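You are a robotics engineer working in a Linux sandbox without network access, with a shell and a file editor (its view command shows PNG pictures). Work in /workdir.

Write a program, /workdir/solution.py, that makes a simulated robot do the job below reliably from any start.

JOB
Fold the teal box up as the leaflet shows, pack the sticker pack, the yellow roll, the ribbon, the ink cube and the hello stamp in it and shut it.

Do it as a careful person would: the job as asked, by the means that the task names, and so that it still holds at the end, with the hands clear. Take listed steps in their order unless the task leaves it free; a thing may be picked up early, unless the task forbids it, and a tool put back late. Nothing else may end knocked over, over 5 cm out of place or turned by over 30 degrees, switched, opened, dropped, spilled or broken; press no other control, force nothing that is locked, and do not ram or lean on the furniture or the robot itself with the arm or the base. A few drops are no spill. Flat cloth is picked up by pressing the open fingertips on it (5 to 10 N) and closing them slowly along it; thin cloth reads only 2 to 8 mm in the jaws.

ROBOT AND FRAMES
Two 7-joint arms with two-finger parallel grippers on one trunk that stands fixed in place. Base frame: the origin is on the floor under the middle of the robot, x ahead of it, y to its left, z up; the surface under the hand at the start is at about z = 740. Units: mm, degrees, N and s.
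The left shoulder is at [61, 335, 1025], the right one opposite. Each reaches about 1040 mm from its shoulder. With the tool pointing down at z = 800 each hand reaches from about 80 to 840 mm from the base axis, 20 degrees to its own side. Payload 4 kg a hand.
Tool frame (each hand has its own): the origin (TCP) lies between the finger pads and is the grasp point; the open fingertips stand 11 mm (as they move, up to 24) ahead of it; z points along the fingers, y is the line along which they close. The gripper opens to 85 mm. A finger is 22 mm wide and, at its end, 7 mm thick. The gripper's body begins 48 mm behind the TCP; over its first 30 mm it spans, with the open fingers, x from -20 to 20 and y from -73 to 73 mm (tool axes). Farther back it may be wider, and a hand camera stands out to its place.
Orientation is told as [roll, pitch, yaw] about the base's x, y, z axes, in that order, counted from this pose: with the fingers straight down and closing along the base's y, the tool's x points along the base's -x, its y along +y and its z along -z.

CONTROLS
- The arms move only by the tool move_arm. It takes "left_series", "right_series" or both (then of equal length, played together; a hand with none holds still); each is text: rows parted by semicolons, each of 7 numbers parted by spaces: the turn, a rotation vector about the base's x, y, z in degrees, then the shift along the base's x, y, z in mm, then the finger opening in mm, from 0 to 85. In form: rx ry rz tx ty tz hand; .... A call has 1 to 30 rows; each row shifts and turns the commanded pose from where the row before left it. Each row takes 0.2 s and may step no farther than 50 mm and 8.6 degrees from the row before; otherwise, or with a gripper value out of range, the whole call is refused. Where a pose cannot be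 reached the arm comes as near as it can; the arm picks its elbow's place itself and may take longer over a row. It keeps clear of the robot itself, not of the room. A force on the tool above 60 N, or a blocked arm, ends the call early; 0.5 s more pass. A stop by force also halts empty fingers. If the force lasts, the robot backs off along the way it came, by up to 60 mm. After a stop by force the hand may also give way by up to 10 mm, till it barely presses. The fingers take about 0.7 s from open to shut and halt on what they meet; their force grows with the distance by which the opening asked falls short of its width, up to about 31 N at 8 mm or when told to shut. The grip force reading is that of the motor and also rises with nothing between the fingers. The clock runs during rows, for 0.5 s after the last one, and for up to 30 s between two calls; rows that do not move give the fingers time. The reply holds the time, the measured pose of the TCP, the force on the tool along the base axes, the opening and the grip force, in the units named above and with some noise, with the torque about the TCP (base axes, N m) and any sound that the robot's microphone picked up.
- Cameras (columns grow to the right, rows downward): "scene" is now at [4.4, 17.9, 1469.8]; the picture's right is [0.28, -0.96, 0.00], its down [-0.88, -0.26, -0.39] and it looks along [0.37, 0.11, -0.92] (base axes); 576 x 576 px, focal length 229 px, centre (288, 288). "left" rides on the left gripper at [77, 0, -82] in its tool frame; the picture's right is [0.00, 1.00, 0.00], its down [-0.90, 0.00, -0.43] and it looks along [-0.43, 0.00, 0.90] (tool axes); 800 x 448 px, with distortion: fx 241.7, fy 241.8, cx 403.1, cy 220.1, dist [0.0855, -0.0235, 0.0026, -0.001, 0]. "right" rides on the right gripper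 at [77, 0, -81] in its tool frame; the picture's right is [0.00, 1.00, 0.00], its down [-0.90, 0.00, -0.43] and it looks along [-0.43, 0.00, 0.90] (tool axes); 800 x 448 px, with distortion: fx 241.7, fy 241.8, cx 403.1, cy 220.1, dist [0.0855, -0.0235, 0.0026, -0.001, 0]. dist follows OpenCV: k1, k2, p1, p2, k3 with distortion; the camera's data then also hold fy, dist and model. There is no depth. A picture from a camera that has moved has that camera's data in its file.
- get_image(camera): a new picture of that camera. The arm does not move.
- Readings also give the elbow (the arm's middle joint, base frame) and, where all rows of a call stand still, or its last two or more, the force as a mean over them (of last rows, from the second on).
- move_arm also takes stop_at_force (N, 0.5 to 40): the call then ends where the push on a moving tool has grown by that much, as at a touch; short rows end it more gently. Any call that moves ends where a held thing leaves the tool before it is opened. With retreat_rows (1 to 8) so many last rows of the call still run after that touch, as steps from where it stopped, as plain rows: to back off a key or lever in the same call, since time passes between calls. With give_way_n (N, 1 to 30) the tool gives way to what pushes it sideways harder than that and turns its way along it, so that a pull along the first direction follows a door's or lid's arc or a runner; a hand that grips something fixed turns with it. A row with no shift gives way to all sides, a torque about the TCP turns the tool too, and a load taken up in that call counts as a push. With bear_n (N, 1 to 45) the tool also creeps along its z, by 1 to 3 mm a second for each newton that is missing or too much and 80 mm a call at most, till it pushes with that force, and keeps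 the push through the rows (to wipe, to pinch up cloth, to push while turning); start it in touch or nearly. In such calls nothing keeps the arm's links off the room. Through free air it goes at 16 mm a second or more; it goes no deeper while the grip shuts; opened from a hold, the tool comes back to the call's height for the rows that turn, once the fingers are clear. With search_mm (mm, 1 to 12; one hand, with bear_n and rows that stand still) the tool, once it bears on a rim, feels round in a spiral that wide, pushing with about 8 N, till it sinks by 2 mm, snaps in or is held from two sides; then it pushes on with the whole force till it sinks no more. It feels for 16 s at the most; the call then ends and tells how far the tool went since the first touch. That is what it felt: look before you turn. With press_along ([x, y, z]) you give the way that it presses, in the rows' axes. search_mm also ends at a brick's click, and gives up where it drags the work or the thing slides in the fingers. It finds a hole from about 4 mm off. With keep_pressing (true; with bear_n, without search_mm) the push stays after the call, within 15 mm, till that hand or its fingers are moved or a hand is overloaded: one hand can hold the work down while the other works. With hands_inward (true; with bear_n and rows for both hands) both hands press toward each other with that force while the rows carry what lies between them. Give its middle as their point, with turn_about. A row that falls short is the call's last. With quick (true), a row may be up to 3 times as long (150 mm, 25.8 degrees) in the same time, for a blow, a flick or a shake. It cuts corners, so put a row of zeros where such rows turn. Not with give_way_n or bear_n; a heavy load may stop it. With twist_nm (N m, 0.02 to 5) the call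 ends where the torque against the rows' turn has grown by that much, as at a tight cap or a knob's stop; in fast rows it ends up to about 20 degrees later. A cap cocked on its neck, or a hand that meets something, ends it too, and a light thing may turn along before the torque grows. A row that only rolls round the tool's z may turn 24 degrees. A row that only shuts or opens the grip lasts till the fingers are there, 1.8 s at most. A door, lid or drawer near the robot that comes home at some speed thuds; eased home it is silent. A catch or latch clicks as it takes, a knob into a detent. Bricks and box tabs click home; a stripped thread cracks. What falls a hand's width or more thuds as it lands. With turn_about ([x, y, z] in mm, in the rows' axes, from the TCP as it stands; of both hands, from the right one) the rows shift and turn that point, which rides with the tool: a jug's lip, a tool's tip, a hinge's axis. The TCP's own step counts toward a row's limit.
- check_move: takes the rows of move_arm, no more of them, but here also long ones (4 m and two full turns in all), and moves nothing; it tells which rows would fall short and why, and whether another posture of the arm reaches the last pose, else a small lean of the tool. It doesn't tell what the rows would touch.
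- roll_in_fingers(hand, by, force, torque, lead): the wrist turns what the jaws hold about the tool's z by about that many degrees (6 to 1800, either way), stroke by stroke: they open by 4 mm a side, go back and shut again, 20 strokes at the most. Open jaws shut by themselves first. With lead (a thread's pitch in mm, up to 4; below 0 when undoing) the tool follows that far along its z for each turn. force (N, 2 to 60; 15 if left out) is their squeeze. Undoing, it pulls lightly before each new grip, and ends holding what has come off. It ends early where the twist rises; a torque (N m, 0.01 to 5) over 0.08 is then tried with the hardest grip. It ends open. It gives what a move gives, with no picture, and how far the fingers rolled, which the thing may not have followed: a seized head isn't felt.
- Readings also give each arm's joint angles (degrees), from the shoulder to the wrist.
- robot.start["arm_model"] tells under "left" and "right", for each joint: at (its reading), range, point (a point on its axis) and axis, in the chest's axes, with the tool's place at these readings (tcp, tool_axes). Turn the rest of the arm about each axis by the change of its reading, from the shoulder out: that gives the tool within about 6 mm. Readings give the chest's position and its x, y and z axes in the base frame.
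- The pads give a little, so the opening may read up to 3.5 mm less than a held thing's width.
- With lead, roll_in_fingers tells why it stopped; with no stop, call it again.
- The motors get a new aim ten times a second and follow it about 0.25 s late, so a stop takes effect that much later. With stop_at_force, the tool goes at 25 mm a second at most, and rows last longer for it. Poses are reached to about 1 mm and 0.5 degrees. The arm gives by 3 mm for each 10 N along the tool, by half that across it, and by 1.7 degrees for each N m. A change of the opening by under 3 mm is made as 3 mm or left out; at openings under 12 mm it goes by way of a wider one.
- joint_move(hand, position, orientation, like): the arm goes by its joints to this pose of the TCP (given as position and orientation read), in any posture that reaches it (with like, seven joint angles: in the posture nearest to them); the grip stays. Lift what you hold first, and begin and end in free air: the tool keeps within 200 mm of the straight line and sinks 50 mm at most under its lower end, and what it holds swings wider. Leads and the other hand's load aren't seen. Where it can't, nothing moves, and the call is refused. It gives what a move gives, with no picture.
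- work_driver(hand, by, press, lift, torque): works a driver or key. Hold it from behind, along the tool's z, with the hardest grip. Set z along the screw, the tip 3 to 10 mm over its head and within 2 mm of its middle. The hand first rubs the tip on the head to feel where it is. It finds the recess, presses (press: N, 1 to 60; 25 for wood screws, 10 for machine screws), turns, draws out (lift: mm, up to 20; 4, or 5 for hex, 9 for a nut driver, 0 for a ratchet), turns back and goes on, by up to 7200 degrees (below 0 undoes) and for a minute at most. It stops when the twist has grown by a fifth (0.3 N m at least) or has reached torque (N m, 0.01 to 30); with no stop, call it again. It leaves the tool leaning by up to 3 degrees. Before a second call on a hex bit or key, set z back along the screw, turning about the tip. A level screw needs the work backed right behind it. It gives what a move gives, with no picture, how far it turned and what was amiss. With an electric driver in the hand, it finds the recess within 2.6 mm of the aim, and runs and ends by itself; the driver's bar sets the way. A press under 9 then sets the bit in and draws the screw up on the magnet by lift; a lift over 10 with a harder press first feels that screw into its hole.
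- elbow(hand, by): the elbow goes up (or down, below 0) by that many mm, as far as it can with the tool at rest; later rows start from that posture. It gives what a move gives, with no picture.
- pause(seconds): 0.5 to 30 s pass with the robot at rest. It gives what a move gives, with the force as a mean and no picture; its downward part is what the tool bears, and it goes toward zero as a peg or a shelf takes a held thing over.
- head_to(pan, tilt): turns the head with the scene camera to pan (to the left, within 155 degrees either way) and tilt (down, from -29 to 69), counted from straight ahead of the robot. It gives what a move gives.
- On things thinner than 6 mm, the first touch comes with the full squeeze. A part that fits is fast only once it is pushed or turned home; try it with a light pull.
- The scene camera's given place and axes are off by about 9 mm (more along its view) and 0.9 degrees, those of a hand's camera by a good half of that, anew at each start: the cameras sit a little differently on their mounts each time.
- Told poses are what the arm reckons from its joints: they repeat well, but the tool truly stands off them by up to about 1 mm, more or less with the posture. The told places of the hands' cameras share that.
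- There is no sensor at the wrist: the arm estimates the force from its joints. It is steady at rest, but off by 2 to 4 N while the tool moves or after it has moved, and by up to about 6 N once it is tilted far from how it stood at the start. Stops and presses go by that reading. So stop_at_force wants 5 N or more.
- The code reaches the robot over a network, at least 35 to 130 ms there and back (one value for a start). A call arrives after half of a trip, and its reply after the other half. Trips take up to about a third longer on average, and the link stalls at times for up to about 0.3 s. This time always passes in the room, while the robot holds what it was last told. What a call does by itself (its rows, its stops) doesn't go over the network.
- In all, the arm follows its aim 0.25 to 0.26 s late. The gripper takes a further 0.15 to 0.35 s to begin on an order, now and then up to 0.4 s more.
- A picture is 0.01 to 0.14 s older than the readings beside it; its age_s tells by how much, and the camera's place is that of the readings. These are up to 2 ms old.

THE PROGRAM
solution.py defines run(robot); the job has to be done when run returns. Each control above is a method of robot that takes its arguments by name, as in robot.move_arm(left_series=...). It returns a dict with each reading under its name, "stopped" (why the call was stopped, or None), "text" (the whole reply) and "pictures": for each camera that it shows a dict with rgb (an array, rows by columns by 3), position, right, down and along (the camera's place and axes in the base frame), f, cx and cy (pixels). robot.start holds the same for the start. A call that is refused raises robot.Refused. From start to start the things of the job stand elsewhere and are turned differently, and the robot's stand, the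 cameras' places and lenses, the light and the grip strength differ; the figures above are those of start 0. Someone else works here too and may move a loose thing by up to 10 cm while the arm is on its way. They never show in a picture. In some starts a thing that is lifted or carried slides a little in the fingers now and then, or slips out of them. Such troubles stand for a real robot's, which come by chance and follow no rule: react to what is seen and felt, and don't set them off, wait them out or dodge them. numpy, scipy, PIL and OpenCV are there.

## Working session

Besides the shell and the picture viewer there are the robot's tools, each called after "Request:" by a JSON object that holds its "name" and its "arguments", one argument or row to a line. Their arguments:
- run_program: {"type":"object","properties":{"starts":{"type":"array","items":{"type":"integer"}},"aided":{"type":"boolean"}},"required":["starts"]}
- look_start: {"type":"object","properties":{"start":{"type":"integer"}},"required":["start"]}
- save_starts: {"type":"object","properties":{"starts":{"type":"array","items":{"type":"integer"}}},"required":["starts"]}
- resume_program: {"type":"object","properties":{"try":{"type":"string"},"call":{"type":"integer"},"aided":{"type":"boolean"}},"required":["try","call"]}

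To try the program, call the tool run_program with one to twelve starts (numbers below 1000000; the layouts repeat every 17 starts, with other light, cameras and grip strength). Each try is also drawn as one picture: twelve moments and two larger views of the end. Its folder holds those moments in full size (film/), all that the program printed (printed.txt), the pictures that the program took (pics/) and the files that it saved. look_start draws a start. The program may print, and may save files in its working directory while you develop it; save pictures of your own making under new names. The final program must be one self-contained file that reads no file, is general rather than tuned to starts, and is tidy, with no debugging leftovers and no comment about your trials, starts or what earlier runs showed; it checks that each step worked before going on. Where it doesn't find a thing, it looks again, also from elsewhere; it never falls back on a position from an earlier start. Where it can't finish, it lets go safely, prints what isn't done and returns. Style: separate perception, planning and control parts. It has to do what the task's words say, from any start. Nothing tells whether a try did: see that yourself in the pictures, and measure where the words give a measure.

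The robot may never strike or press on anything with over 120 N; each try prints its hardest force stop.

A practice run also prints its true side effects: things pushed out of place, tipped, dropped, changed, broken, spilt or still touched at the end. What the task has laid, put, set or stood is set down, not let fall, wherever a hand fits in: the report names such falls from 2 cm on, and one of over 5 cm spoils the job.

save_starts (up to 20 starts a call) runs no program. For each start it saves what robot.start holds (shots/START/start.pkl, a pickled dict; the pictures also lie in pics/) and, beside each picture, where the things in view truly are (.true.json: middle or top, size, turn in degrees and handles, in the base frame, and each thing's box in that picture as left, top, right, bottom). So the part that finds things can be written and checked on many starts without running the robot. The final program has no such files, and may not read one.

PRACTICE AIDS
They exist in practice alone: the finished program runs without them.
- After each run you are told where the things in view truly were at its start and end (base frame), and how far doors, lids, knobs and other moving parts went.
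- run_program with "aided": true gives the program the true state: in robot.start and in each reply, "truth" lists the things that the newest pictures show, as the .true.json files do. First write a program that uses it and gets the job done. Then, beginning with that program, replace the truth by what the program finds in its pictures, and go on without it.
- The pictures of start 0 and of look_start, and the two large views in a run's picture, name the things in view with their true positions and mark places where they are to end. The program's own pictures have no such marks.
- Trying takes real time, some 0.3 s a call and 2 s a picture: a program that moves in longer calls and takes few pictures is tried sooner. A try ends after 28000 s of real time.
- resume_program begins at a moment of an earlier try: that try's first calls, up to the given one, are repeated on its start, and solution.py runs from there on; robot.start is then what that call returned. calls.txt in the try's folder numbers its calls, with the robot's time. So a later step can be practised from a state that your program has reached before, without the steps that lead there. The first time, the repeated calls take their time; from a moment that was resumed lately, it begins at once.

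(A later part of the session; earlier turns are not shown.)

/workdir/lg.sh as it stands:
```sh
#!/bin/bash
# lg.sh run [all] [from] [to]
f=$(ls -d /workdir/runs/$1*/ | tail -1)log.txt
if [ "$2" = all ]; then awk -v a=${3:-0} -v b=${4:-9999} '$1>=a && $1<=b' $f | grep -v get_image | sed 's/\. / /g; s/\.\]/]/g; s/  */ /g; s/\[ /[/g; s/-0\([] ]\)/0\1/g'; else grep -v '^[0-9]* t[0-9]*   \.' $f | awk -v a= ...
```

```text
start 77: the program ran to its end; ended at 309 s after 112 calls; force stops 0; side effects: none; picture: runs/084_start77/film.png
truly, at the start (base frame, mm): teal box middle [376.0, -192.0, 741.0], turned -176.0 degrees; sticker pack middle [473.0, 83.0, 748.0], turned -174.0 degrees; teal box inside top [376.0, -194.0, 743.0], turned -176.0 degrees; yellow roll middle [307.0, 186.0, 751.0], turned -172.0 degrees; ribbon middle [432.0, 206.0, 749.0], turned -9.0 degrees; ink cube middle [358.0, 81.0, 749.0], turned -38.0 degrees; hello stamp middle [298.0, 79.0, 750.0], turned 76.0 degrees; teal box leaflet middle [664.0, -269.0, 873.0], turned -87.0 degrees; black thumb nut middle [450.0, 400.0, 867.0], turned -90.0 degrees; teal box left side middle [485.0, -184.0, 741.0], turned to 0.0 degrees (shut 90.0, open 0.0); white drive gear middle [450.0, 400.0, 853.0], turned -90.0 degrees; orange collar middle [450.0, 400.0, 841.0], turned -90.0 degrees; teal box left back ear middle [492.0, -288.0, 741.0], turned to 0.0 degrees (shut 90.0, open 0.0); ball bearing middle [450.0, 400.0, 829.0], turned -90.0 degrees; teal box left front ear middle [477.0, -78.0, 741.0], turned to -0.0 degrees (shut 90.0, open 0.0); brass sleeve middle [450.0, 400.0, 815.0], turned -90.0 degrees
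truly, at the end (base frame, mm): teal box middle [379.0, -252.0, 741.0], turned 179.0 degrees; sticker pack middle [473.0, 83.0, 748.0], turned -174.0 degrees; teal box inside top [379.0, -253.0, 743.0], turned 179.0 degrees; yellow roll middle [307.0, 186.0, 751.0], turned -172.0 degrees; ribbon middle [432.0, 206.0, 749.0], turned -9.0 degrees; ink cube middle [358.0, 81.0, 749.0], turned -38.0 degrees; hello stamp middle [298.0, 79.0, 750.0], turned 76.0 degrees; teal box right back ear middle [312.0, -324.0, 768.0], turned to 101.1 degrees (shut 90.0, open 0.0); teal box left side middle [469.0, -253.0, 764.0], turned to 80.9 degrees (shut 90.0, open 0.0); teal box right side middle [289.0, -250.0, 764.0], turned to 81.1 degrees (shut 90.0, open 0.0); teal box front wall middle [380.0, -147.0, 742.0], turned to 0.1 degrees (shut 90.0, open 0.0); teal box left front ear middle [485.0, -151.0, 761.0], turned to -30.9 degrees (shut 90.0, open 0.0); teal box left back ear middle [442.0, -331.0, 768.0], turned to 90.5 degrees (shut 90.0, open 0.0); teal box back wall middle [377.0, -356.0, 742.0], turned to 0.0 degrees (shut 90.0, open 0.0); teal box right front ear middle [276.0, -147.0, 761.0], turned to -31.5 degrees (shut 90.0, open 0.0); teal box wall top middle [381.0, -121.0, 742.0], turned to -0.0 degrees (shut 90.0, open 0.0)
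truly, parts that move: teal box left side turns from 90 (shut) to 0 (open) degrees: 0 at the start, 0 to 157.9 on the way, 80.9 at the end; teal box left back ear turns from 90 (shut) to 0 (open) degrees: 0 at the start, -68 to 160.4 on the way, 90.5 at the end; teal box left front ear turns from 90 (shut) to 0 (open) degrees: -0 at the start, -68 to -0 on the way, -30.9 at the end; teal box lid turns from 90 (shut) to 0 (open) degrees: 0 at the start, -0.3 to 0 on the way, -0 at the end; teal box back wall turns from 90 (shut) to 0 (open) degrees: -0 at the start, -0 to 0.3 on the way, 0 at the end; teal box inner wall turns from 90 (shut) to 0 (open) degrees: 0 at the start, 0 to 0 on the way, -0 at the end; teal box wall top turns from 90 (shut) to 0 (open) degrees: -0 at the start, -0 to -0 on the way, -0 at the end; teal box right lid wing turns from 90 (shut) to 0 (open) degrees: 0 at the start, 0 to 0 on the way, 0 at the end
Stopped at the ears folding the near back ear did not work

start 78: the program ran to its end; ended at 833 s after 348 calls; force stops 0; side effects: none; picture: runs/084_start78/film.png
truly, at the start (base frame, mm): teal box middle [504.0, -100.0, 741.0], turned 147.0 degrees; sticker pack middle [374.0, 97.0, 748.0], turned -100.0 degrees; teal box inside top [503.0, -101.0, 743.0], turned 147.0 degrees; yellow roll middle [621.0, 199.0, 751.0], turned 55.0 degrees; ribbon middle [515.0, 188.0, 749.0], turned -36.0 degrees; ink cube middle [587.0, 317.0, 749.0], turned -132.0 degrees; hello stamp middle [439.0, 265.0, 750.0], turned 104.0 degrees; black thumb nut middle [550.0, 450.0, 867.0], turned -90.0 degrees; white drive gear middle [550.0, 450.0, 853.0], turned -90.0 degrees; orange collar middle [550.0, 450.0, 841.0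], turned -90.0 degrees; ball bearing middle [550.0, 450.0, 829.0], turned -90.0 degrees; brass sleeve middle [550.0, 450.0, 815.0], turned -90.0 degrees; green guide wheel middle [550.0, 450.0, 801.0], turned -90.0 degrees; worn roller middle [550.0, 450.0, 782.0], turned -90.0 degrees; new roller middle [500.0, 330.0, 754.0], turned -90.0 degrees; teal box right side middle [412.0, -40.0, 741.0], turned to 0.0 degrees (shut 90.0, open 0.0)
truly, at the end (base frame, mm): teal box middle [446.0, -223.0, 741.0], turned -178.0 degrees; teal box inside top [446.0, -225.0, 743.0], turned -178.0 degrees; teal box wall top middle [444.0, -145.0, 787.0], turned to 80.9 degrees (shut 90.0, open 0.0); teal box front wall middle [444.0, -142.0, 764.0], turned to 89.4 degrees (shut 90.0, open 0.0); teal box lid flap middle [444.0, -153.0, 770.0], turned to 87.7 degrees (shut 90.0, open 0.0); teal box inner wall middle [444.0, -149.0, 765.0], turned to 98.1 degrees (shut 90.0, open 0.0); teal box left front ear middle [502.0, -143.0, 764.0], turned to 89.6 degrees (shut 90.0, open 0.0); teal box lid middle [446.0, -230.0, 787.0], turned to 91.9 degrees (shut 90.0, open 0.0); teal box right lid wing middle [365.0, -229.0, 770.0], turned to 92.5 degrees (shut 90.0, open 0.0); teal box left lid wing middle [525.0, -225.0, 770.0], turned to 98.8 degrees (shut 90.0, open 0.0); teal box right side middle [359.0, -226.0, 764.0], turned to 89.0 degrees (shut 90.0, open 0.0); teal box left side middle [533.0, -221.0, 764.0], turned to 89.0 degrees (shut 90.0, open 0.0); teal box back wall middle [448.0, -306.0, 764.0], turned to 87.6 degrees (shut 90.0, open 0.0); teal box leaflet middle [775.0, -139.0, 873.0], turned -90.0 degrees; new roller middle [500.0, 330.0, 754.0], turned -90.0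 degrees
truly, parts that move: teal box right side turns from 90 (shut) to 0 (open) degrees: 0 at the start, 0 to 155.6 on the way, 89 at the end; teal box inner wall turns from 90 (shut) to 0 (open) degrees: 0 at the start, 0 to 124.1 on the way, 98.1 at the end; teal box wall top turns from 90 (shut) to 0 (open) degrees: -0 at the start, -0 to 82.2 on the way, 80.9 at the end; teal box lid turns from 90 (shut) to 0 (open) degrees: 0 at the start, -0.2 to 91.9 on the way, 91.9 at the end; teal box front wall turns from 90 (shut) to 0 (open) degrees: -0 at the start, -0.2 to 90.6 on the way, 89.4 at the end; teal box back wall turns from 90 (shut) to 0 (open) degrees: -0 at the start, -0.5 to 91.4 on the way, 87.6 at the end; teal box right front ear turns from 90 (shut) to 0 (open) degrees: -0 at the start, -60.8 to 152.1 on the way, 89.6 at the end; teal box left lid wing turns from 90 (shut) to 0 (open) degrees: 0 at the start, 0 to 170.8 on the way, 98.8 at the end
done t=833

start 79: the program ran to its end; ended at 311 s after 111 calls; force stops 0; side effects: none; picture: runs/084_start79/film.png
truly, at the start (base frame, mm): teal box middle [414.0, -60.0, 741.0], turned -179.0 degrees; sticker pack middle [435.0, 315.0, 748.0], turned 164.0 degrees; teal box inside top [414.0, -61.0, 743.0], turned -179.0 degrees; yellow roll middle [379.0, 222.0, 751.0], turned 50.0 degrees; ribbon middle [534.0, 252.0, 749.0], turned -29.0 degrees; ink cube middle [320.0, 315.0, 749.0], turned 119.0 degrees; hello stamp middle [255.0, 129.0, 750.0], turned 14.0 degrees; black thumb nut middle [450.0, 500.0, 867.0], turned -90.0 degrees; white drive gear middle [450.0, 500.0, 853.0], turned -90.0 degrees; orange collar middle [450.0, 500.0, 841.0], turned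 -90.0 degrees; ball bearing middle [450.0, 500.0, 829.0], turned -90.0 degrees; brass sleeve middle [450.0, 500.0, 815.0], turned -90.0 degrees; green guide wheel middle [450.0, 500.0, 801.0], turned -90.0 degrees; worn roller middle [450.0, 500.0, 782.0], turned -90.0 degrees; teal box front wall middle [411.0, 45.0, 741.0], turned to -0.0 degrees (shut 90.0, open 0.0); feed spindle leaflet middle [679.0, 500.0, 873.0], turned -90.0 degrees
truly, at the end (base frame, mm): teal box middle [401.0, -244.0, 741.0], turned 179.0 degrees; sticker pack middle [435.0, 315.0, 748.0], turned 164.0 degrees; teal box inside top [401.0, -246.0, 743.0], turned 179.0 degrees; yellow roll middle [379.0, 222.0, 751.0], turned 50.0 degrees; ribbon middle [534.0, 252.0, 749.0], turned -29.0 degrees; ink cube middle [320.0, 315.0, 749.0], turned 119.0 degrees; hello stamp middle [255.0, 129.0, 750.0], turned 14.0 degrees; teal box right back ear middle [334.0, -316.0, 767.0], turned to 100.9 degrees (shut 90.0, open 0.0); teal box right side middle [311.0, -242.0, 764.0], turned to 81.8 degrees (shut 90.0, open 0.0); teal box left side middle [492.0, -246.0, 764.0], turned to 78.2 degrees (shut 90.0, open 0.0); teal box front wall middle [403.0, -140.0, 742.0], turned to 0.2 degrees (shut 90.0, open 0.0); teal box left back ear middle [465.0, -324.0, 769.0], turned to 89.3 degrees (shut 90.0, open 0.0); teal box left front ear middle [505.0, -142.0, 761.0], turned to -22.5 degrees (shut 90.0, open 0.0); teal box right front ear middle [298.0, -140.0, 761.0], turned to -34.4 degrees (shut 90.0, open 0.0); teal box back wall middle [398.0, -348.0, 742.0], turned to 0.0 degrees (shut 90.0, open 0.0); teal box wall top middle [404.0, -114.0, 742.0], turned to -0.0 degrees (shut 90.0, open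 0.0)
truly, parts that move: teal box front wall turns from 90 (shut) to 0 (open) degrees: -0 at the start, -0 to 0.2 on the way, 0.2 at the end; teal box inner wall turns from 90 (shut) to 0 (open) degrees: 0 at the start, 0 to 0 on the way, -0 at the end; teal box wall top turns from 90 (shut) to 0 (open) degrees: -0 at the start, -0 to -0 on the way, -0 at the end; teal box lid turns from 90 (shut) to 0 (open) degrees: 0 at the start, -0.3 to 0 on the way, -0 at the end; teal box back wall turns from 90 (shut) to 0 (open) degrees: -0 at the start, -0 to 0.3 on the way, 0 at the end; teal box right lid wing turns from 90 (shut) to 0 (open) degrees: 0 at the start, 0 to 0.1 on the way, 0.1 at the end; teal box left lid wing turns from 90 (shut) to 0 (open) degrees: 0 at the start, 0 to 0.1 on the way, 0.1 at the end; teal box right front ear turns from 90 (shut) to 0 (open) degrees: -0 at the start, -70.4 to -0 on the way, -34.4 at the end
Stopped at the ears folding the near back ear did not work

start 80: the program ran to its end; ended at 797 s after 327 calls; force stops 0; side effects: none; picture: runs/084_start80/film.png
truly, at the start (base frame, mm): teal box middle [408.0, -196.0, 741.0], turned 156.0 degrees; sticker pack middle [478.0, 44.0, 748.0], turned 147.0 degrees; teal box inside top [407.0, -198.0, 743.0], turned 156.0 degrees; yellow roll middle [325.0, 239.0, 751.0], turned -113.0 degrees; ribbon middle [500.0, 256.0, 749.0], turned 90.0 degrees; ink cube middle [299.0, 4.0, 749.0], turned 15.0 degrees; hello stamp middle [351.0, 89.0, 750.0], turned 57.0 degrees; teal box left side middle [507.0, -241.0, 741.0], turned to 0.0 degrees (shut 90.0, open 0.0); teal box left front ear middle [551.0, -144.0, 741.0], turned to -0.0 degrees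 (shut 90.0, open 0.0); teal box front wall middle [450.0, -101.0, 741.0], turned to -0.0 degrees (shut 90.0, open 0.0); teal box left back ear middle [464.0, -336.0, 741.0], turned to 0.0 degrees (shut 90.0, open 0.0); teal box leaflet middle [729.0, -140.0, 873.0], turned -90.0 degrees; teal box wall top middle [461.0, -78.0, 741.0], turned to -0.0 degrees (shut 90.0, open 0.0); teal box inner wall middle [472.0, -55.0, 741.0], turned to 0.0 degrees (shut 90.0, open 0.0); teal box back wall middle [365.0, -291.0, 741.0], turned to -0.0 degrees (shut 90.0, open 0.0); teal box right side middle [308.0, -151.0, 741.0], turned to 0.0 degrees (shut 90.0, open 0.0)
truly, at the end (base frame, mm): teal box middle [428.0, -227.0, 741.0], turned -180.0 degrees; teal box inside top [428.0, -229.0, 743.0], turned -180.0 degrees; teal box wall top middle [427.0, -149.0, 787.0], turned to 80.7 degrees (shut 90.0, open 0.0); teal box front wall middle [427.0, -145.0, 764.0], turned to 89.4 degrees (shut 90.0, open 0.0); teal box lid flap middle [427.0, -157.0, 769.0], turned to 87.4 degrees (shut 90.0, open 0.0); teal box inner wall middle [427.0, -152.0, 765.0], turned to 98.3 degrees (shut 90.0, open 0.0); teal box left front ear middle [486.0, -148.0, 764.0], turned to 89.6 degrees (shut 90.0, open 0.0); teal box lid middle [428.0, -234.0, 787.0], turned to 92.1 degrees (shut 90.0, open 0.0); teal box right lid wing middle [348.0, -231.0, 770.0], turned to 98.9 degrees (shut 90.0, open 0.0); teal box right side middle [341.0, -228.0, 764.0], turned to 89.1 degrees (shut 90.0, open 0.0); teal box left lid wing middle [510.0, -230.0, 770.0], turned to 90.4 degrees (shut 90.0, open 0.0); teal box left side middle [515.0, -226.0, 764.0], turned to 89.1 degrees (shut 90.0, open 0.0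); teal box back wall middle [428.0, -310.0, 764.0], turned to 87.6 degrees (shut 90.0, open 0.0); teal box leaflet middle [729.0, -140.0, 873.0], turned -90.0 degrees; new roller middle [450.0, 330.0, 754.0], turned -90.0 degrees
truly, parts that move: teal box left side turns from 90 (shut) to 0 (open) degrees: 0 at the start, 0 to 147.8 on the way, 89.1 at the end; teal box left front ear turns from 90 (shut) to 0 (open) degrees: -0 at the start, -31.9 to 150.1 on the way, 89.6 at the end; teal box front wall turns from 90 (shut) to 0 (open) degrees: -0 at the start, -0.1 to 90.7 on the way, 89.4 at the end; teal box left back ear turns from 90 (shut) to 0 (open) degrees: 0 at the start, -31.9 to 154.8 on the way, 89.4 at the end; teal box wall top turns from 90 (shut) to 0 (open) degrees: -0 at the start, -0 to 100.1 on the way, 80.7 at the end; teal box inner wall turns from 90 (shut) to 0 (open) degrees: 0 at the start, 0 to 103 on the way, 98.3 at the end; teal box back wall turns from 90 (shut) to 0 (open) degrees: -0 at the start, -0.1 to 91.1 on the way, 87.6 at the end; teal box right side turns from 90 (shut) to 0 (open) degrees: 0 at the start, 0 to 150.4 on the way, 89.1 at the end
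done t=797

start 81: the program ran to its end; ended at 826 s after 347 calls; force stops 0; side effects: none; picture: runs/084_start81/film.png
truly, at the start (base frame, mm): teal box middle [374.0, -216.0, 741.0], turned -173.0 degrees; sticker pack middle [414.0, 206.0, 748.0], turned 61.0 degrees; teal box inside top [374.0, -218.0, 743.0], turned -173.0 degrees; yellow roll middle [475.0, -36.0, 751.0], turned 17.0 degrees; ribbon middle [324.0, 239.0, 749.0], turned -87.0 degrees; ink cube middle [481.0, 41.0, 749.0], turned -17.0 degrees; hello stamp middle [305.0, 64.0, 750.0], turned -106.0 degrees; black thumb nut middle [500.0, 400.0, 867.0], turned -90.0 degrees; white drive gear middle [500.0, 400.0, 853.0], turned -90.0 degrees; orange collar middle [500.0, 400.0, 841.0], turned -90.0 degrees; ball bearing middle [500.0, 400.0, 829.0], turned -90.0 degrees; new roller middle [450.0, 280.0, 754.0], turned -90.0 degrees; brass sleeve middle [500.0, 400.0, 815.0], turned -90.0 degrees; green guide wheel middle [500.0, 400.0, 801.0], turned -90.0 degrees; worn roller middle [500.0, 400.0, 782.0], turned -90.0 degrees; teal box leaflet middle [716.0, -228.0, 873.0], turned -94.0 degrees
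truly, at the end (base frame, mm): teal box middle [423.0, -235.0, 741.0], turned 180.0 degrees; teal box inside top [423.0, -237.0, 743.0], turned 180.0 degrees; teal box wall top middle [423.0, -156.0, 787.0], turned to 79.6 degrees (shut 90.0, open 0.0); teal box front wall middle [423.0, -153.0, 764.0], turned to 89.5 degrees (shut 90.0, open 0.0); teal box lid flap middle [423.0, -165.0, 770.0], turned to 87.6 degrees (shut 90.0, open 0.0); teal box inner wall middle [423.0, -160.0, 766.0], turned to 99.3 degrees (shut 90.0, open 0.0); teal box left front ear middle [481.0, -157.0, 765.0], turned to 89.6 degrees (shut 90.0, open 0.0); teal box lid middle [423.0, -242.0, 787.0], turned to 91.9 degrees (shut 90.0, open 0.0); teal box left lid wing middle [502.0, -239.0, 770.0], turned to 98.6 degrees (shut 90.0, open 0.0); teal box right lid wing middle [341.0, -239.0, 770.0], turned to 91.3 degrees (shut 90.0, open 0.0); teal box right side middle [336.0, -235.0, 764.0], turned to 89.0 degrees (shut 90.0, open 0.0); teal box left side middle [510.0, -235.0, 764.0], turned to 89.0 degrees (shut 90.0, open 0.0); teal box back wall middle [423.0, -318.0, 764.0], turned to 87.4 degrees (shut 90.0, open 0.0); teal box leaflet middle [716.0, -228.0, 873.0], turned -94.0 degrees; new roller middle [450.0, 280.0, 754.0], turned -90.0 degrees
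truly, parts that move: teal box lid turns from 90 (shut) to 0 (open) degrees: 0 at the start, -0.2 to 91.9 on the way, 91.9 at the end; teal box back wall turns from 90 (shut) to 0 (open) degrees: -0 at the start, -0.3 to 90.6 on the way, 87.4 at the end; teal box inner wall turns from 90 (shut) to 0 (open) degrees: 0 at the start, 0 to 127 on the way, 99.3 at the end; teal box wall top turns from 90 (shut) to 0 (open) degrees: -0 at the start, -0 to 80.9 on the way, 79.6 at the end; teal box left lid wing turns from 90 (shut) to 0 (open) degrees: 0 at the start, 0 to 169.7 on the way, 98.6 at the end; teal box front wall turns from 90 (shut) to 0 (open) degrees: -0 at the start, -0.2 to 90.6 on the way, 89.5 at the end; teal box right lid wing turns from 90 (shut) to 0 (open) degrees: 0 at the start, 0 to 163.5 on the way, 91.3 at the end; teal box left back ear turns from 90 (shut) to 0 (open) degrees: 0 at the start, -54.8 to 158.4 on the way, 89.3 at the end
done t=826

start 82: the program ran to its end; ended at 913 s after 372 calls; force stops 0; side effects: none; picture: runs/084_start82/film.png
truly, at the start (base frame, mm): teal box middle [493.0, -213.0, 741.0], turned 179.0 degrees; sticker pack middle [442.0, 82.0, 748.0], turned -137.0 degrees; teal box inside top [493.0, -215.0, 743.0], turned 179.0 degrees; yellow roll middle [559.0, 100.0, 751.0], turned 87.0 degrees; ribbon middle [347.0, 65.0, 749.0], turned 105.0 degrees; ink cube middle [412.0, 184.0, 749.0], turned 37.0 degrees; hello stamp middle [506.0, 185.0, 750.0], turned -159.0 degrees; black thumb nut middle [550.0, 400.0, 867.0], turned -90.0 degrees; white drive gear middle [550.0, 400.0, 853.0], turned -90.0 degrees; orange collar middle [550.0, 400.0, 841.0], turned -90.0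 degrees; ball bearing middle [550.0, 400.0, 829.0], turned -90.0 degrees; new roller middle [500.0, 280.0, 754.0], turned -90.0 degrees; brass sleeve middle [550.0, 400.0, 815.0], turned -90.0 degrees; green guide wheel middle [550.0, 400.0, 801.0], turned -90.0 degrees; teal box front wall middle [494.0, -109.0, 741.0], turned to -0.0 degrees (shut 90.0, open 0.0); teal box left side middle [602.0, -214.0, 741.0], turned to 0.0 degrees (shut 90.0, open 0.0)
truly, at the end (base frame, mm): teal box middle [445.0, -226.0, 741.0], turned -179.0 degrees; teal box inside top [445.0, -227.0, 743.0], turned -179.0 degrees; teal box wall top middle [443.0, -147.0, 787.0], turned to 80.0 degrees (shut 90.0, open 0.0); teal box front wall middle [443.0, -144.0, 764.0], turned to 89.4 degrees (shut 90.0, open 0.0); teal box inner wall middle [443.0, -151.0, 766.0], turned to 99.0 degrees (shut 90.0, open 0.0); teal box lid flap middle [443.0, -155.0, 769.0], turned to 87.2 degrees (shut 90.0, open 0.0); teal box left front ear middle [502.0, -146.0, 764.0], turned to 89.6 degrees (shut 90.0, open 0.0); teal box lid middle [445.0, -233.0, 787.0], turned to 92.3 degrees (shut 90.0, open 0.0); teal box right lid wing middle [365.0, -231.0, 770.0], turned to 98.4 degrees (shut 90.0, open 0.0); teal box left lid wing middle [526.0, -228.0, 770.0], turned to 92.7 degrees (shut 90.0, open 0.0); teal box right side middle [358.0, -227.0, 764.0], turned to 89.1 degrees (shut 90.0, open 0.0); teal box left side middle [531.0, -224.0, 764.0], turned to 89.1 degrees (shut 90.0, open 0.0); teal box back wall middle [446.0, -308.0, 764.0], turned to 87.4 degrees (shut 90.0, open 0.0); teal box leaflet middle [763.0, -223.0, 873.0], turned -93.0 degrees; new roller middle [500.0, 280.0, 754.0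], turned -90.0 degrees
truly, parts that move: teal box front wall turns from 90 (shut) to 0 (open) degrees: -0 at the start, -0.2 to 90.7 on the way, 89.4 at the end; teal box left side turns from 90 (shut) to 0 (open) degrees: 0 at the start, 0 to 147.3 on the way, 89.1 at the end; teal box lid turns from 90 (shut) to 0 (open) degrees: 0 at the start, -0.2 to 92.3 on the way, 92.3 at the end; teal box inner wall turns from 90 (shut) to 0 (open) degrees: 0 at the start, 0 to 124.7 on the way, 99 at the end; teal box wall top turns from 90 (shut) to 0 (open) degrees: -0 at the start, -0 to 81.4 on the way, 80 at the end; teal box back wall turns from 90 (shut) to 0 (open) degrees: -0 at the start, -0.3 to 91 on the way, 87.4 at the end; teal box right lid wing turns from 90 (shut) to 0 (open) degrees: 0 at the start, 0 to 169.7 on the way, 98.4 at the end; teal box left lid wing turns from 90 (shut) to 0 (open) degrees: 0 at the start, 0 to 165 on the way, 92.7 at the end
packing the sticker pack: it is not between the fingers
packing the yellow roll: it slipped out of the fingers
done t=912

start 83: the program ran to its end; ended at 806 s after 346 calls; force stops 0; side effects: none; picture: runs/084_start83/film.png
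truly, at the start (base frame, mm): teal box middle [437.0, -235.0, 741.0], turned -164.0 degrees; sticker pack middle [641.0, -11.0, 748.0], turned 162.0 degrees; teal box inside top [437.0, -237.0, 743.0], turned -164.0 degrees; yellow roll middle [566.0, 181.0, 751.0], turned -138.0 degrees; ribbon middle [472.0, 50.0, 749.0], turned 95.0 degrees; ink cube middle [356.0, 71.0, 749.0], turned 51.0 degrees; hello stamp middle [445.0, 236.0, 750.0], turned 106.0 degrees; teal box back wall middle [465.0, -336.0, 741.0], turned to -0.0 degrees (shut 90.0, open 0.0); teal box left side middle [542.0, -206.0, 741.0], turned to 0.0 degrees (shut 90.0, open 0.0); teal box left back ear middle [570.0, -306.0, 741.0], turned to 0.0 degrees (shut 90.0, open 0.0); teal box right side middle [332.0, -265.0, 741.0], turned to 0.0 degrees (shut 90.0, open 0.0); teal box front wall middle [409.0, -135.0, 741.0], turned to -0.0 degrees (shut 90.0, open 0.0); teal box right back ear middle [360.0, -364.0, 741.0], turned to 0.0 degrees (shut 90.0, open 0.0); teal box lid middle [492.0, -431.0, 741.0], turned to 0.0 degrees (shut 90.0, open 0.0); teal box left front ear middle [513.0, -103.0, 741.0], turned to -0.0 degrees (shut 90.0, open 0.0); teal box wall top middle [402.0, -110.0, 741.0], turned to -0.0 degrees (shut 90.0, open 0.0)
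truly, at the end (base frame, mm): teal box inside top [447.0, -229.0, 743.0], turned -179.0 degrees; teal box wall top middle [446.0, -148.0, 787.0], turned to 80.4 degrees (shut 90.0, open 0.0); teal box front wall middle [446.0, -145.0, 764.0], turned to 89.4 degrees (shut 90.0, open 0.0); teal box inner wall middle [446.0, -152.0, 765.0], turned to 98.6 degrees (shut 90.0, open 0.0); teal box lid flap middle [446.0, -157.0, 769.0], turned to 87.3 degrees (shut 90.0, open 0.0); teal box left front ear middle [504.0, -148.0, 764.0], turned to 89.6 degrees (shut 90.0, open 0.0); teal box lid middle [447.0, -234.0, 787.0], turned to 92.2 degrees (shut 90.0, open 0.0); teal box right lid wing middle [365.0, -232.0, 770.0], turned to 90.5 degrees (shut 90.0, open 0.0); teal box left lid wing middle [529.0, -230.0, 770.0], turned to 90.4 degrees (shut 90.0, open 0.0); teal box right side middle [360.0, -228.0, 764.0], turned to 89.1 degrees (shut 90.0, open 0.0); teal box left side middle [534.0, -226.0, 764.0], turned to 89.1 degrees (shut 90.0, open 0.0); teal box back wall middle [448.0, -310.0, 764.0], turned to 87.5 degrees (shut 90.0, open 0.0); new roller middle [500.0, 230.0, 754.0], turned -90.0 degrees; teal box leaflet middle [750.0, -288.0, 873.0], turned -88.0 degrees; black thumb nut middle [550.0, 350.0, 867.0], turned -90.0 degrees; white drive gear middle [550.0, 350.0, 853.0], turned -90.0 degrees
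truly, parts that move: teal box back wall turns from 90 (shut) to 0 (open) degrees: -0 at the start, -0.1 to 91.4 on the way, 87.5 at the end; teal box left side turns from 90 (shut) to 0 (open) degrees: 0 at the start, 0 to 149.5 on the way, 89.1 at the end; teal box left back ear turns from 90 (shut) to 0 (open) degrees: 0 at the start, -38.8 to 153.5 on the way, 89.4 at the end; teal box right side turns from 90 (shut) to 0 (open) degrees: 0 at the start, 0 to 153.9 on the way, 89.1 at the end; teal box front wall turns from 90 (shut) to 0 (open) degrees: -0 at the start, -0.2 to 90.7 on the way, 89.4 at the end; teal box right back ear turns from 90 (shut) to 0 (open) degrees: 0 at the start, -55 to 157.3 on the way, 89.4 at the end; teal box lid turns from 90 (shut) to 0 (open) degrees: 0 at the start, -0.2 to 92.2 on the way, 92.2 at the end; teal box left front ear turns from 90 (shut) to 0 (open) degrees: -0 at the start, -38.8 to 152.2 on the way, 89.6 at the end
packing the ink cube: it slipped out of the fingers
done t=806

start 88: the program ran to its end; ended at 1012 s after 401 calls; force stops 0; side effects: none; picture: runs/084_start88/film.png
truly, at the start (base frame, mm): teal box middle [471.0, -214.0, 741.0], turned -165.0 degrees; sticker pack middle [488.0, 26.0, 748.0], turned -169.0 degrees; teal box inside top [471.0, -215.0, 743.0], turned -165.0 degrees; yellow roll middle [493.0, 201.0, 751.0], turned -1.0 degrees; ribbon middle [436.0, 119.0, 749.0], turned 14.0 degrees; ink cube middle [354.0, 125.0, 749.0], turned -91.0 degrees; hello stamp middle [602.0, 125.0, 750.0], turned -156.0 degrees; black thumb nut middle [550.0, 400.0, 867.0], turned -90.0 degrees; white drive gear middle [550.0, 400.0, 853.0], turned -90.0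 degrees; orange collar middle [550.0, 400.0, 841.0], turned -90.0 degrees; ball bearing middle [550.0, 400.0, 829.0], turned -90.0 degrees; brass sleeve middle [550.0, 400.0, 815.0], turned -90.0 degrees; green guide wheel middle [550.0, 400.0, 801.0], turned -90.0 degrees; new roller middle [500.0, 280.0, 754.0], turned -90.0 degrees; worn roller middle [550.0, 400.0, 782.0], turned -90.0 degrees; teal box front wall middle [444.0, -113.0, 741.0], turned to -0.0 degrees (shut 90.0, open 0.0)
truly, at the end (base frame, mm): teal box middle [446.0, -224.0, 741.0], turned -176.0 degrees; teal box inside top [446.0, -226.0, 743.0], turned -176.0 degrees; teal box wall top middle [441.0, -146.0, 787.0], turned to 79.5 degrees (shut 90.0, open 0.0); teal box front wall middle [440.0, -143.0, 764.0], turned to 89.5 degrees (shut 90.0, open 0.0); teal box inner wall middle [441.0, -150.0, 766.0], turned to 99.4 degrees (shut 90.0, open 0.0); teal box lid flap middle [441.0, -154.0, 769.0], turned to 87.4 degrees (shut 90.0, open 0.0); teal box left front ear middle [499.0, -142.0, 764.0], turned to 89.6 degrees (shut 90.0, open 0.0); teal box lid middle [447.0, -231.0, 787.0], turned to 92.3 degrees (shut 90.0, open 0.0); teal box right lid wing middle [366.0, -234.0, 769.0], turned to 92.8 degrees (shut 90.0, open 0.0); teal box right side middle [360.0, -230.0, 764.0], turned to 89.1 degrees (shut 90.0, open 0.0); teal box left side middle [533.0, -218.0, 764.0], turned to 89.1 degrees (shut 90.0, open 0.0); teal box back wall middle [452.0, -307.0, 764.0], turned to 87.7 degrees (shut 90.0, open 0.0); new roller middle [500.0, 280.0, 754.0], turned -90.0 degrees; teal box leaflet middle [776.0, -196.0, 873.0], turned -88.0 degrees
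truly, parts that move: teal box front wall turns from 90 (shut) to 0 (open) degrees: -0 at the start, -0.1 to 107.9 on the way, 89.5 at the end; teal box lid turns from 90 (shut) to 0 (open) degrees: 0 at the start, -0.2 to 92.3 on the way, 92.3 at the end; teal box back wall turns from 90 (shut) to 0 (open) degrees: -0 at the start, -0.5 to 91 on the way, 87.7 at the end; teal box inner wall turns from 90 (shut) to 0 (open) degrees: 0 at the start, 0 to 122.5 on the way, 99.4 at the end; teal box wall top turns from 90 (shut) to 0 (open) degrees: -0 at the start, -0 to 81.2 on the way, 79.5 at the end; teal box left lid wing turns from 90 (shut) to 0 (open) degrees: 0 at the start, 0 to 170.1 on the way, 98.5 at the end; teal box right lid wing turns from 90 (shut) to 0 (open) degrees: 0 at the start, 0 to 165.5 on the way, 92.8 at the end; teal box lid flap turns from 90 (shut) to 0 (open) degrees: 0 at the start, 0 to 112.2 on the way, 87.4 at the end
locking the front wall: the doubled wall is not between the fingers
done t=1012

start 90: the program ran to its end; ended at 963 s after 381 calls; force stops 0; side effects: order pack was dropped, not set down; sticker pack was let fall 6 cm into its place; picture: runs/084_start90/film.png
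truly, at the start (base frame, mm): teal box middle [388.0, -229.0, 741.0], turned 172.0 degrees; sticker pack middle [369.0, 82.0, 748.0], turned -104.0 degrees; teal box inside top [388.0, -230.0, 743.0], turned 172.0 degrees; yellow roll middle [358.0, 177.0, 751.0], turned 91.0 degrees; ribbon middle [476.0, 42.0, 749.0], turned 8.0 degrees; ink cube middle [284.0, 67.0, 749.0], turned -111.0 degrees; hello stamp middle [495.0, 217.0, 750.0], turned 79.0 degrees; teal box leaflet middle [681.0, -165.0, 873.0], turned -91.0 degrees; teal box left side middle [496.0, -245.0, 741.0], turned to 0.0 degrees (shut 90.0, open 0.0); black thumb nut middle [450.0, 400.0, 867.0], turned -90.0 degrees; teal box left front ear middle [512.0, -139.0, 741.0], turned to -0.0 degrees (shut 90.0, open 0.0); white drive gear middle [450.0, 400.0, 853.0], turned -90.0 degrees; orange collar middle [450.0, 400.0, 841.0], turned -90.0 degrees; teal box left back ear middle [481.0, -347.0, 741.0], turned to 0.0 degrees (shut 90.0, open 0.0); ball bearing middle [450.0, 400.0, 829.0], turned -90.0 degrees; brass sleeve middle [450.0, 400.0, 815.0], turned -90.0 degrees
truly, at the end (base frame, mm): teal box middle [402.0, -234.0, 741.0], turned -177.0 degrees; teal box inside top [402.0, -235.0, 743.0], turned -177.0 degrees; teal box wall top middle [399.0, -155.0, 787.0], turned to 79.7 degrees (shut 90.0, open 0.0); teal box front wall middle [398.0, -152.0, 764.0], turned to 89.5 degrees (shut 90.0, open 0.0); teal box lid flap middle [399.0, -164.0, 769.0], turned to 87.1 degrees (shut 90.0, open 0.0); teal box inner wall middle [399.0, -159.0, 766.0], turned to 99.3 degrees (shut 90.0, open 0.0); teal box left front ear middle [457.0, -153.0, 764.0], turned to 89.6 degrees (shut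 90.0, open 0.0); teal box lid middle [402.0, -241.0, 787.0], turned to 92.4 degrees (shut 90.0, open 0.0); teal box right lid wing middle [321.0, -241.0, 770.0], turned to 93.3 degrees (shut 90.0, open 0.0); teal box left lid wing middle [482.0, -234.0, 770.0], turned to 97.5 degrees (shut 90.0, open 0.0); teal box right side middle [315.0, -238.0, 764.0], turned to 89.1 degrees (shut 90.0, open 0.0); teal box left side middle [489.0, -230.0, 764.0], turned to 89.1 degrees (shut 90.0, open 0.0); teal box back wall middle [406.0, -316.0, 764.0], turned to 87.2 degrees (shut 90.0, open 0.0); teal box leaflet middle [681.0, -165.0, 873.0], turned -91.0 degrees; new roller middle [400.0, 280.0, 754.0], turned -90.0 degrees
truly, parts that move: teal box left side turns from 90 (shut) to 0 (open) degrees: 0 at the start, 0 to 147.8 on the way, 89.1 at the end; teal box left front ear turns from 90 (shut) to 0 (open) degrees: -0 at the start, -31.8 to 152.3 on the way, 89.6 at the end; teal box left back ear turns from 90 (shut) to 0 (open) degrees: 0 at the start, -31.7 to 154 on the way, 89.5 at the end; teal box back wall turns from 90 (shut) to 0 (open) degrees: -0 at the start, -0.1 to 91.2 on the way, 87.2 at the end; teal box lid turns from 90 (shut) to 0 (open) degrees: 0 at the start, -0.2 to 92.4 on the way, 92.4 at the end; teal box inner wall turns from 90 (shut) to 0 (open) degrees: 0 at the start, 0 to 121.5 on the way, 99.3 at the end; teal box wall top turns from 90 (shut) to 0 (open) degrees: -0 at the start, -0 to 81 on the way, 79.7 at the end; teal box right lid wing turns from 90 (shut) to 0 (open) degrees: 0 at the start, 0 to 165.9 on the way, 93.3 at the end
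locking the front wall: the doubled wall is not between the fingers
packing the sticker pack: it slipped out of the fingers
done t=962
```

```bash
cd /workdir; for s in 77 79; do echo "## $s"; W=200 ./lg.sh 084_start$s "" 40 120; done; echo; W=200 ./lg.sh 084_start74 all 228 262 | sed 's/near side.*inner=[0-9.]*//' | cut -c1-200; echo; W=220 ./lg.sh 084_start90 all 285 312 | sed 's/near side.*inner=[0-9.]*//' | cut -c1-200
```

```text
## 77
41 t88 M 0.86 0.90 all 0.91 [380.3 -256. -0.2] err [-0.7 -1. -0.2] ns 86/86 nfe -31/-32 nbe -33/-32
44 t92 M 0.90 0.51 all 0.76 [381.6 -257.7 -0.1] err [0.6 -2.7 -0.1] ns 86/86 nfe -31/-32 nbe -33/-32
51 t102 M 0.88 all 0.88 [379.9 -255.2 -0.4] err [-1.1 0.8 -0.4] ns 85/86 nfe -33/-32 nbe -34/-32
62 t129 M 0.69 0.81 all 0.79 [378.7 -256.9 -0.8] err [-0.3 0.1 0.2] fs 86/86 ns 85/86 ffe -25/-31 fbe -29/-68 nfe -33/-32 nbe -35/-32
62 t129 ===== 2 the ears
68 t152 M 0.65 0.88 all 0.81 [378.6 -257. -1.2] err [-1.4 0. -0.2] fs 80/81 ns 86/86 ffe -25/-31 fbe 92/91 nfe -33/-32 nbe -33/-32
75 t177 M 0.63 0.70 all 0.70 [378.1 -257.2 -1.2] err [-1.9 -0.2 -0.2] fs 81/81 ns 85/81 ffe -25/-31 fbe 92/91 nfe -33/-32 nbe 80/90
82 t200 M 0.69 0.73 all 0.75 [378.6 -257.1 -1.2] err [-1.4 -0.1 -0.2] fs 81/81 ns 81/81 ffe -25/-31 fbe 92/91 nfe -33/-32 nbe 80/96
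89 t222 M 0.70 0.73 all 0.76 [378.6 -256.9 -1.2] err [-1.4 0.1 -0.2] fs 81/81 ns 81/81 ffe -25/-31 fbe 91/91 nfe -33/-32 nbe 80/98
96 t246 M 0.69 0.74 all 0.76 [378.6 -257. -1.2] err [-1.4 -0. -0.2] fs 81/81 ns 82/81 ffe -25/-31 fbe 92/91 nfe -33/-32 nbe 80/100
103 t268 M 0.63 0.69 all 0.69 [378.6 -257.3 -1.2] err [-1.4 -0.3 -0.2] fs 81/81 ns 85/81 ffe -25/-31 fbe 92/90 nfe -33/-32 nbe 77/101
110 t291 M 0.63 0.69 all 0.69 [378.6 -257.1 -1.2] err [-1.4 -0.1 -0.2] fs 81/81 ns 85/81 ffe -25/-31 fbe 92/90 nfe -33/-32 nbe 72/101
110 t291 !! Stopped at the ears folding the near back ear did not work
## 79
40 t88 M 0.65 0.90 all 0.83 [404.1 -248.1 -0.2] err [0.1 0.9 -0.2] ns 87/87 nfe -33/-35 nbe -36/-35
43 t92 M 0.88 0.88 all 0.91 [404.8 -248.4 -0.1] err [0.8 0.6 -0.1] ns 87/87 nfe -34/-35 nbe -36/-35
50 t102 M 0.89 all 0.89 [405.1 -247.7 -0.3] err [0.1 1.3 -0.3] ns 87/87 nfe -36/-35 nbe -37/-35
61 t130 M 0.73 0.91 all 0.84 [402. -248.8 -1.3] err [0. 1.2 -0.3] fs 84/84 ns 87/87 ffe -25/-23 fbe -23/-23 nfe -36/-34 nbe -35/-35
61 t130 ===== 2 the ears
67 t153 M 0.66 0.86 all 0.78 [402. -249.3 -1.3] err [0. 0.7 0.7] fs 78/78 ns 87/87 ffe -25/-23 fbe 90/89 nfe -36/-34 nbe -35/-35
74 t178 M 0.67 0.78 all 0.74 [402. -248.7 -1.4] err [-0. 1.3 0.6] fs 79/78 ns 82/82 ffe -25/-23 fbe 90/89 nfe -37/-34 nbe 76/90
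81 t201 M 0.70 0.79 all 0.77 [402. -248.2 -1.4] err [-0. 1.8 0.6] fs 79/78 ns 83/82 ffe -25/-23 fbe 90/89 nfe -38/-34 nbe 80/95
88 t224 M 0.65 0.78 all 0.74 [402. -248.3 -1.4] err [-0. 1.7 0.6] fs 79/78 ns 82/82 ffe -25/-23 fbe 90/89 nfe -39/-34 nbe 80/98
95 t246 M 0.67 0.77 all 0.74 [402. -248.4 -1.4] err [-0. 1.6 0.6] fs 79/78 ns 83/82 ffe -25/-22 fbe 90/89 nfe -38/-34 nbe 80/100
102 t269 M 0.69 0.77 all 0.76 [402.1 -248.3 -1.4] err [0.1 1.7 0.6] fs 78/78 ns 82/82 ffe -25/-22 fbe 90/89 nfe -38/-34 nbe 84/100
109 t293 M 0.68 0.76 all 0.74 [402.1 -248.2 -1.4] err [-0.9 1.8 0.6] fs 79/78 ns 82/82 ffe -25/-22 fbe 90/89 nfe -38/-34 nbe 80/101
109 t293 !! Stopped at the ears folding the near back ear did not work

228 t564 act 1676 l [-7 -156 24] F[1 -1 16] w0.0 r [25 -221 35] F[-1 0 7] w60.4 j28,61  
229 t569 act 1677 l [-7 -156 24] F[1 -1 16] w0.0 r [-11 -220 126] F[-1 -1 2] w60.4 j28,69  
231 t569 M 0.73 0.71 all 0.76 [450.1 -242.2 1.1] err [0.4 3.2 0.1] fs 89/89 ns 89/89 ffe 90/90 fbe 88/86 nfe 90/90 nbe 90/94 front 90/90 rim 81/80 inner 98/99 back 35/39 fw 99/100 nw 93/93
232 t578 fly 1428 l [-7 -156 24] F[1 -1 16] w0.0 r [35 -295 106] F[-1 0 2] w60.4 j28,53  
233 t579 crack 1653 l [-7 -156 24] F[1 -1 17] w0.0 r [36 -295 51] F[0 -1 1] w60.4 j28,45  
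234 t580 crack 1654 l [-7 -156 24] F[1 -1 16] w0.0 r [35 -295 35] F[-1 -1 1] w60.4 j28,43  
235 t582 crack 1656 l [-7 -156 24] F[1 -1 16] w0.0 r [37 -287 22] F[-1 -4 6] w61.1 j28,40  
236 t584 crack 1658 l [-6 -159 25] F[-2 11 22] w0.0 r [37 -285 21] F[-1 -15 1] w62.7 j30,39  
237 t586 crack 1662 l [-6 -159 25] F[-2 11 23] w0.0 r [38 -284 22] F[1 -21 2] w64.0 j30,39  
238 t589 crack 1664 l [-6 -159 25] F[-1 10 22] w0.0 r [38 -276 42] F[0 -16 8] w63.7 j30,41  
239 t592 crack 1665 l [-7 -157 25] F[2 -3 17] w0.0 r [37 -291 35] F[-1 1 1] w60.4 j28,43  
240 t595 act 1675 l [-7 -157 25] F[2 -3 17] w0.0 r [37 -266 52] F[-2 -4 3] w61.1 j28,47  
241 t597 act 1676 l [-7 -157 25] F[2 -3 17] w0.0 r [41 -249 59] F[-2 -2 3] w60.7 j28,62  
242 t600 act 1677 l [-7 -157 25] F[2 -3 18] w0.0 r [43 -293 125] F[-1 -2 1] w60.4 j28,76  
244 t600 M 0.78 0.78 all 0.81 [446.9 -239.9 2 ] err [-0.5 0.7 0 ] fs 89/89 ns 89/89 ffe 90/90 fbe 86/86 nfe 90/90 nbe 88/94 front 90/90 rim 81/80 inner 98/99 back 38/39 flap 44/47 fw 99/99 nw 94/93
245 t608 fly 1428 l [-6 -159 25] F[2 -3 17] w0.0 r [37 -295 105] F[-2 1 1] w60.4 j28,53  
246 t610 act 1673 l [-6 -159 25] F[2 -3 17] w0.0 r [37 -295 33] F[-1 1 2] w60.4 j28,43  
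247 t614 act 1675 l [-6 -159 25] F[2 -3 17] w0.0 r [37 -263 52] F[-2 -2 -1] w60.7 j28,48  
248 t616 act 1676 l [-6 -159 25] F[2 -3 17] w0.0 r [42 -247 59] F[-3 -4 3] w60.7 j28,62  
249 t618 act 1677 l [-6 -159 25] F[2 -3 17] w0.0 r [43 -292 125] F[-1 0 1] w60.4 j28,76  
251 t618 M 0.78 0.80 all 0.82 [446.8 -239.7 2 ] err [-0.6 0.6 0 ] fs 89/89 ns 89/89 ffe 90/90 fbe 86/86 nfe 90/90 nbe 88/94 front 90/90 rim 81/80 inner 98/99 back 39/39 flap 49/52 fw 99/99 nw 94/93
251 t618 ===== 6 setting the tray down
252 t626 let_go 1548 l [-11 -153 36] F[-1 -1 1] w0.0 r [43 -292 124] F[-1 0 2] w60.4 j31,76  
253 t628 travel 1567 l [-11 -153 130] F[3 -2 2] w0.0 r [43 -293 130] F[-1 0 2] w60.4 j40,77  
254 t631 fly 1428 l [-1 5 211] F[2 -3 2] w0.0 r [0 -290 210] F[-1 0 1] w0.0 j69,62  
256 t631 M 0.90 0.82 all 0.88 [445.1 -236.5 1.9] err [-0.4 0.2 -0.1] fs 89/89 ns 89/89 ffe 90/90 fbe 87/86 nfe 90/90 nbe 88/94 front 90/89 rim 81/80 inner 98/99 back 38/38 flap 49/52 fw 98/99 nw 94/93
257 t633 act 1861 l [0 5 176] F[2 -2 -1] w0.0 r [3 -293 210] F[-1 0 0] w0.0 j64,62  
258 t638 act 1862 l [1 83 73] F[2 0 5] w0.0 r [3 -293 210] F[0 0 0] w0.0 j31,62  
259 t640 act 1863 l [0 83 90] F[2 -2 -2] w0.0 r [3 -293 210] F[0 0 0] w0.0 j34,62  
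260 t641 act 1864 l [0 82 130] F[2 -3 0] w0.0 r [3 -293 210] F[0 0 0] w0.0 j39,62  
262 t641 M 0.80 0.81 all 0.83 [445.3 -238.5 1.8] err [0.3 -0.5 -0.2] fs 89/89 ns 89/89 ffe 90/90 fbe 89/86 nfe 90/90 nbe 88/94 front 90/89 rim 81/80 inner 98/99 back 39/38 flap 50/52 fw 100/99 nw 93/9
262 t641 ===== 7 packing the sticker pack

285 t756 fly 1428 l [-1 85 130] F[-1 2 1] w0.0 r [-39 -319 259] F[0 1 0] w0.0 j36,67  
286 t762 fly 1428 l [-14 323 105] F[2 0 0] w72.0 r [-39 -319 259] F[-1 1 0] w0.0 j40,67  
287 t762 T left ribbon [90.1 278.2 -3.1] e[-0.4 1.3 0 ] cube [-101.2 313.7 -22.6] e[-1.3 1.1 1.5] roll [-20.7 420.6 -3.1] e[-0.8 2.4 0 ] pack [-14.7 322.9 73.4] e[-0.4 0.1 0.5] stamp [118.7 454.4 76.4
288 t766 fly 1428 l [-14 323 105] F[2 0 0] w72.0 r [-39 -319 259] F[-1 1 0] w0.0 j40,67  
289 t767 pick 1947 l [-15 323 56] F[-1 0 1] w72.0 r [-39 -319 259] F[0 0 0] w0.0 j32,67  
290 t769 pick 1948 l [-14 323 29] F[1 -2 1] w72.0 r [-39 -319 259] F[0 0 0] w0.0 j28,67  
291 t771 pick 1950 l [-14 323 29] F[1 -1 1] w49.2 r [-39 -319 259] F[0 0 0] w0.0 j28,67  
292 t772 place 1961 l [-15 323 66] F[1 1 0] w49.2 r [-39 -319 259] F[0 0 0] w0.0 j34,67  
293 t775 fly 1428 l [32 23 97] F[-1 2 1] w38.9 r [-39 -319 259] F[0 0 0] w0.0 j76,67  stopped in row 14 (left hand): the held thing left the tool; the comm
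293 t775 !! packing the sticker pack: it slipped out of the fingers
294 t778 release 1621 l [31 23 214] F[3 3 1] w41.3 r [-39 -319 259] F[0 0 0] w0.0 j92,67  
295 t783 fly 1428 l [0 150 213] F[1 -1 2] w0.0 r [0 -170 213] F[-1 0 -1] w0.0 j69,58  
297 t783 M 0.84 0.78 all 0.83 [400.6 -239.3 3.4] err [-0.4 -0.3 0.4] fs 89/89 ns 89/89 ffe 90/90 fbe 87/86 nfe 90/90 nbe 89/86 front 90/89 rim 81/80 inner 98/99 back 39/38 flap 52/52 fw 97/98 nw 93/94
298 t787 fly 1428 l [1 149 213] F[-1 0 1] w0.0 r [-40 -319 260] F[0 0 -1] w0.0 j70,68  
299 t789 fly 1428 l [-45 0 150] F[1 0 0] w84.7 r [-39 -319 260] F[0 1 -2] w0.0 j76,67  
300 t789 M 0.88 all 0.88 [400.3 -238.2 3.2] err [-0.7 0.8 0.2] fs 89/89 ns 89/89 ffe 90/90 fbe 88/86 nfe 90/90 nbe 88/86 front 90/89 rim 81/80 inner 98/99 back 39/40 flap 52/52 fw 97/98 nw 95/94
300 t789 T left pack [31.5 24.8 2.8] e[-1.6 0.3 0 ]
300 t789 ===== 8 packing the yellow roll
301 t796 fly 1428 l [-20 419 105] F[1 0 0] w68.9 r [-38 -320 260] F[1 0 0] w0.0 j36,68  
302 t796 T left ribbon [90.3 277.3 -3.2] e[-0.9 1.7 0 ] roll [-19.5 418.2 -3.2] e[-0.3 1.3 0 ]
303 t799 fly 1428 l [-19 417 105] F[0 1 0] w68.9 r [-38 -320 260] F[1 0 0] w0.0 j36,68  
304 t801 pick 1947 l [-20 417 59] F[0 2 1] w68.9 r [-38 -320 260] F[0 1 0] w0.0 j28,68  
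305 t802 pick 1948 l [-20 419 32] F[1 1 2] w68.9 r [-38 -320 260] F[0 1 -1] w0.0 j22,68  
306 t805 pick 1950 l [-20 419 32] F[1 1 2] w46.8 r [-38 -320 260] F[0 1 0] w0.0 j22,68  
307 t806 place 1961 l [-20 419 68] F[0 -1 2] w46.8 r [-38 -320 260] F[0 1 0] w0.0 j29,68  
308 t810 fly 1428 l [-16 -40 100] F[0 1 -1] w46.8 r [-38 -320 260] F[0 0 -2] w0.0 j81,67  
309 t810 M 0.76 all 0.76 [400.2 -237.6 3.2] err [-0.8 1.4 0.2] fs 89/89 ns 89/89 ffe 90/90 fbe 86/86 nfe 90/90 nbe 87/86 front 90/89 rim 81/80 inner 98/99 back 39/40 flap 52/52 fw 96/98 nw 92/94
310 t812 place 1967 l [-16 -41 101] F[0 2 0] w46.8 r [-38 -321 260] F[0 1 -2] w0.0 j81,68  
311 t815 place 1968 l [-16 -41 35] F[2 2 5] w46.8 r [-38 -321 260] F[0 0 -2] w0.0 j73,68  
312 t817 unload 1975 l [-15 -41 33] F[1 1 0] w54.5 r [-38 -321 260] F[0 0 -2] w0.0 j74,68  
```

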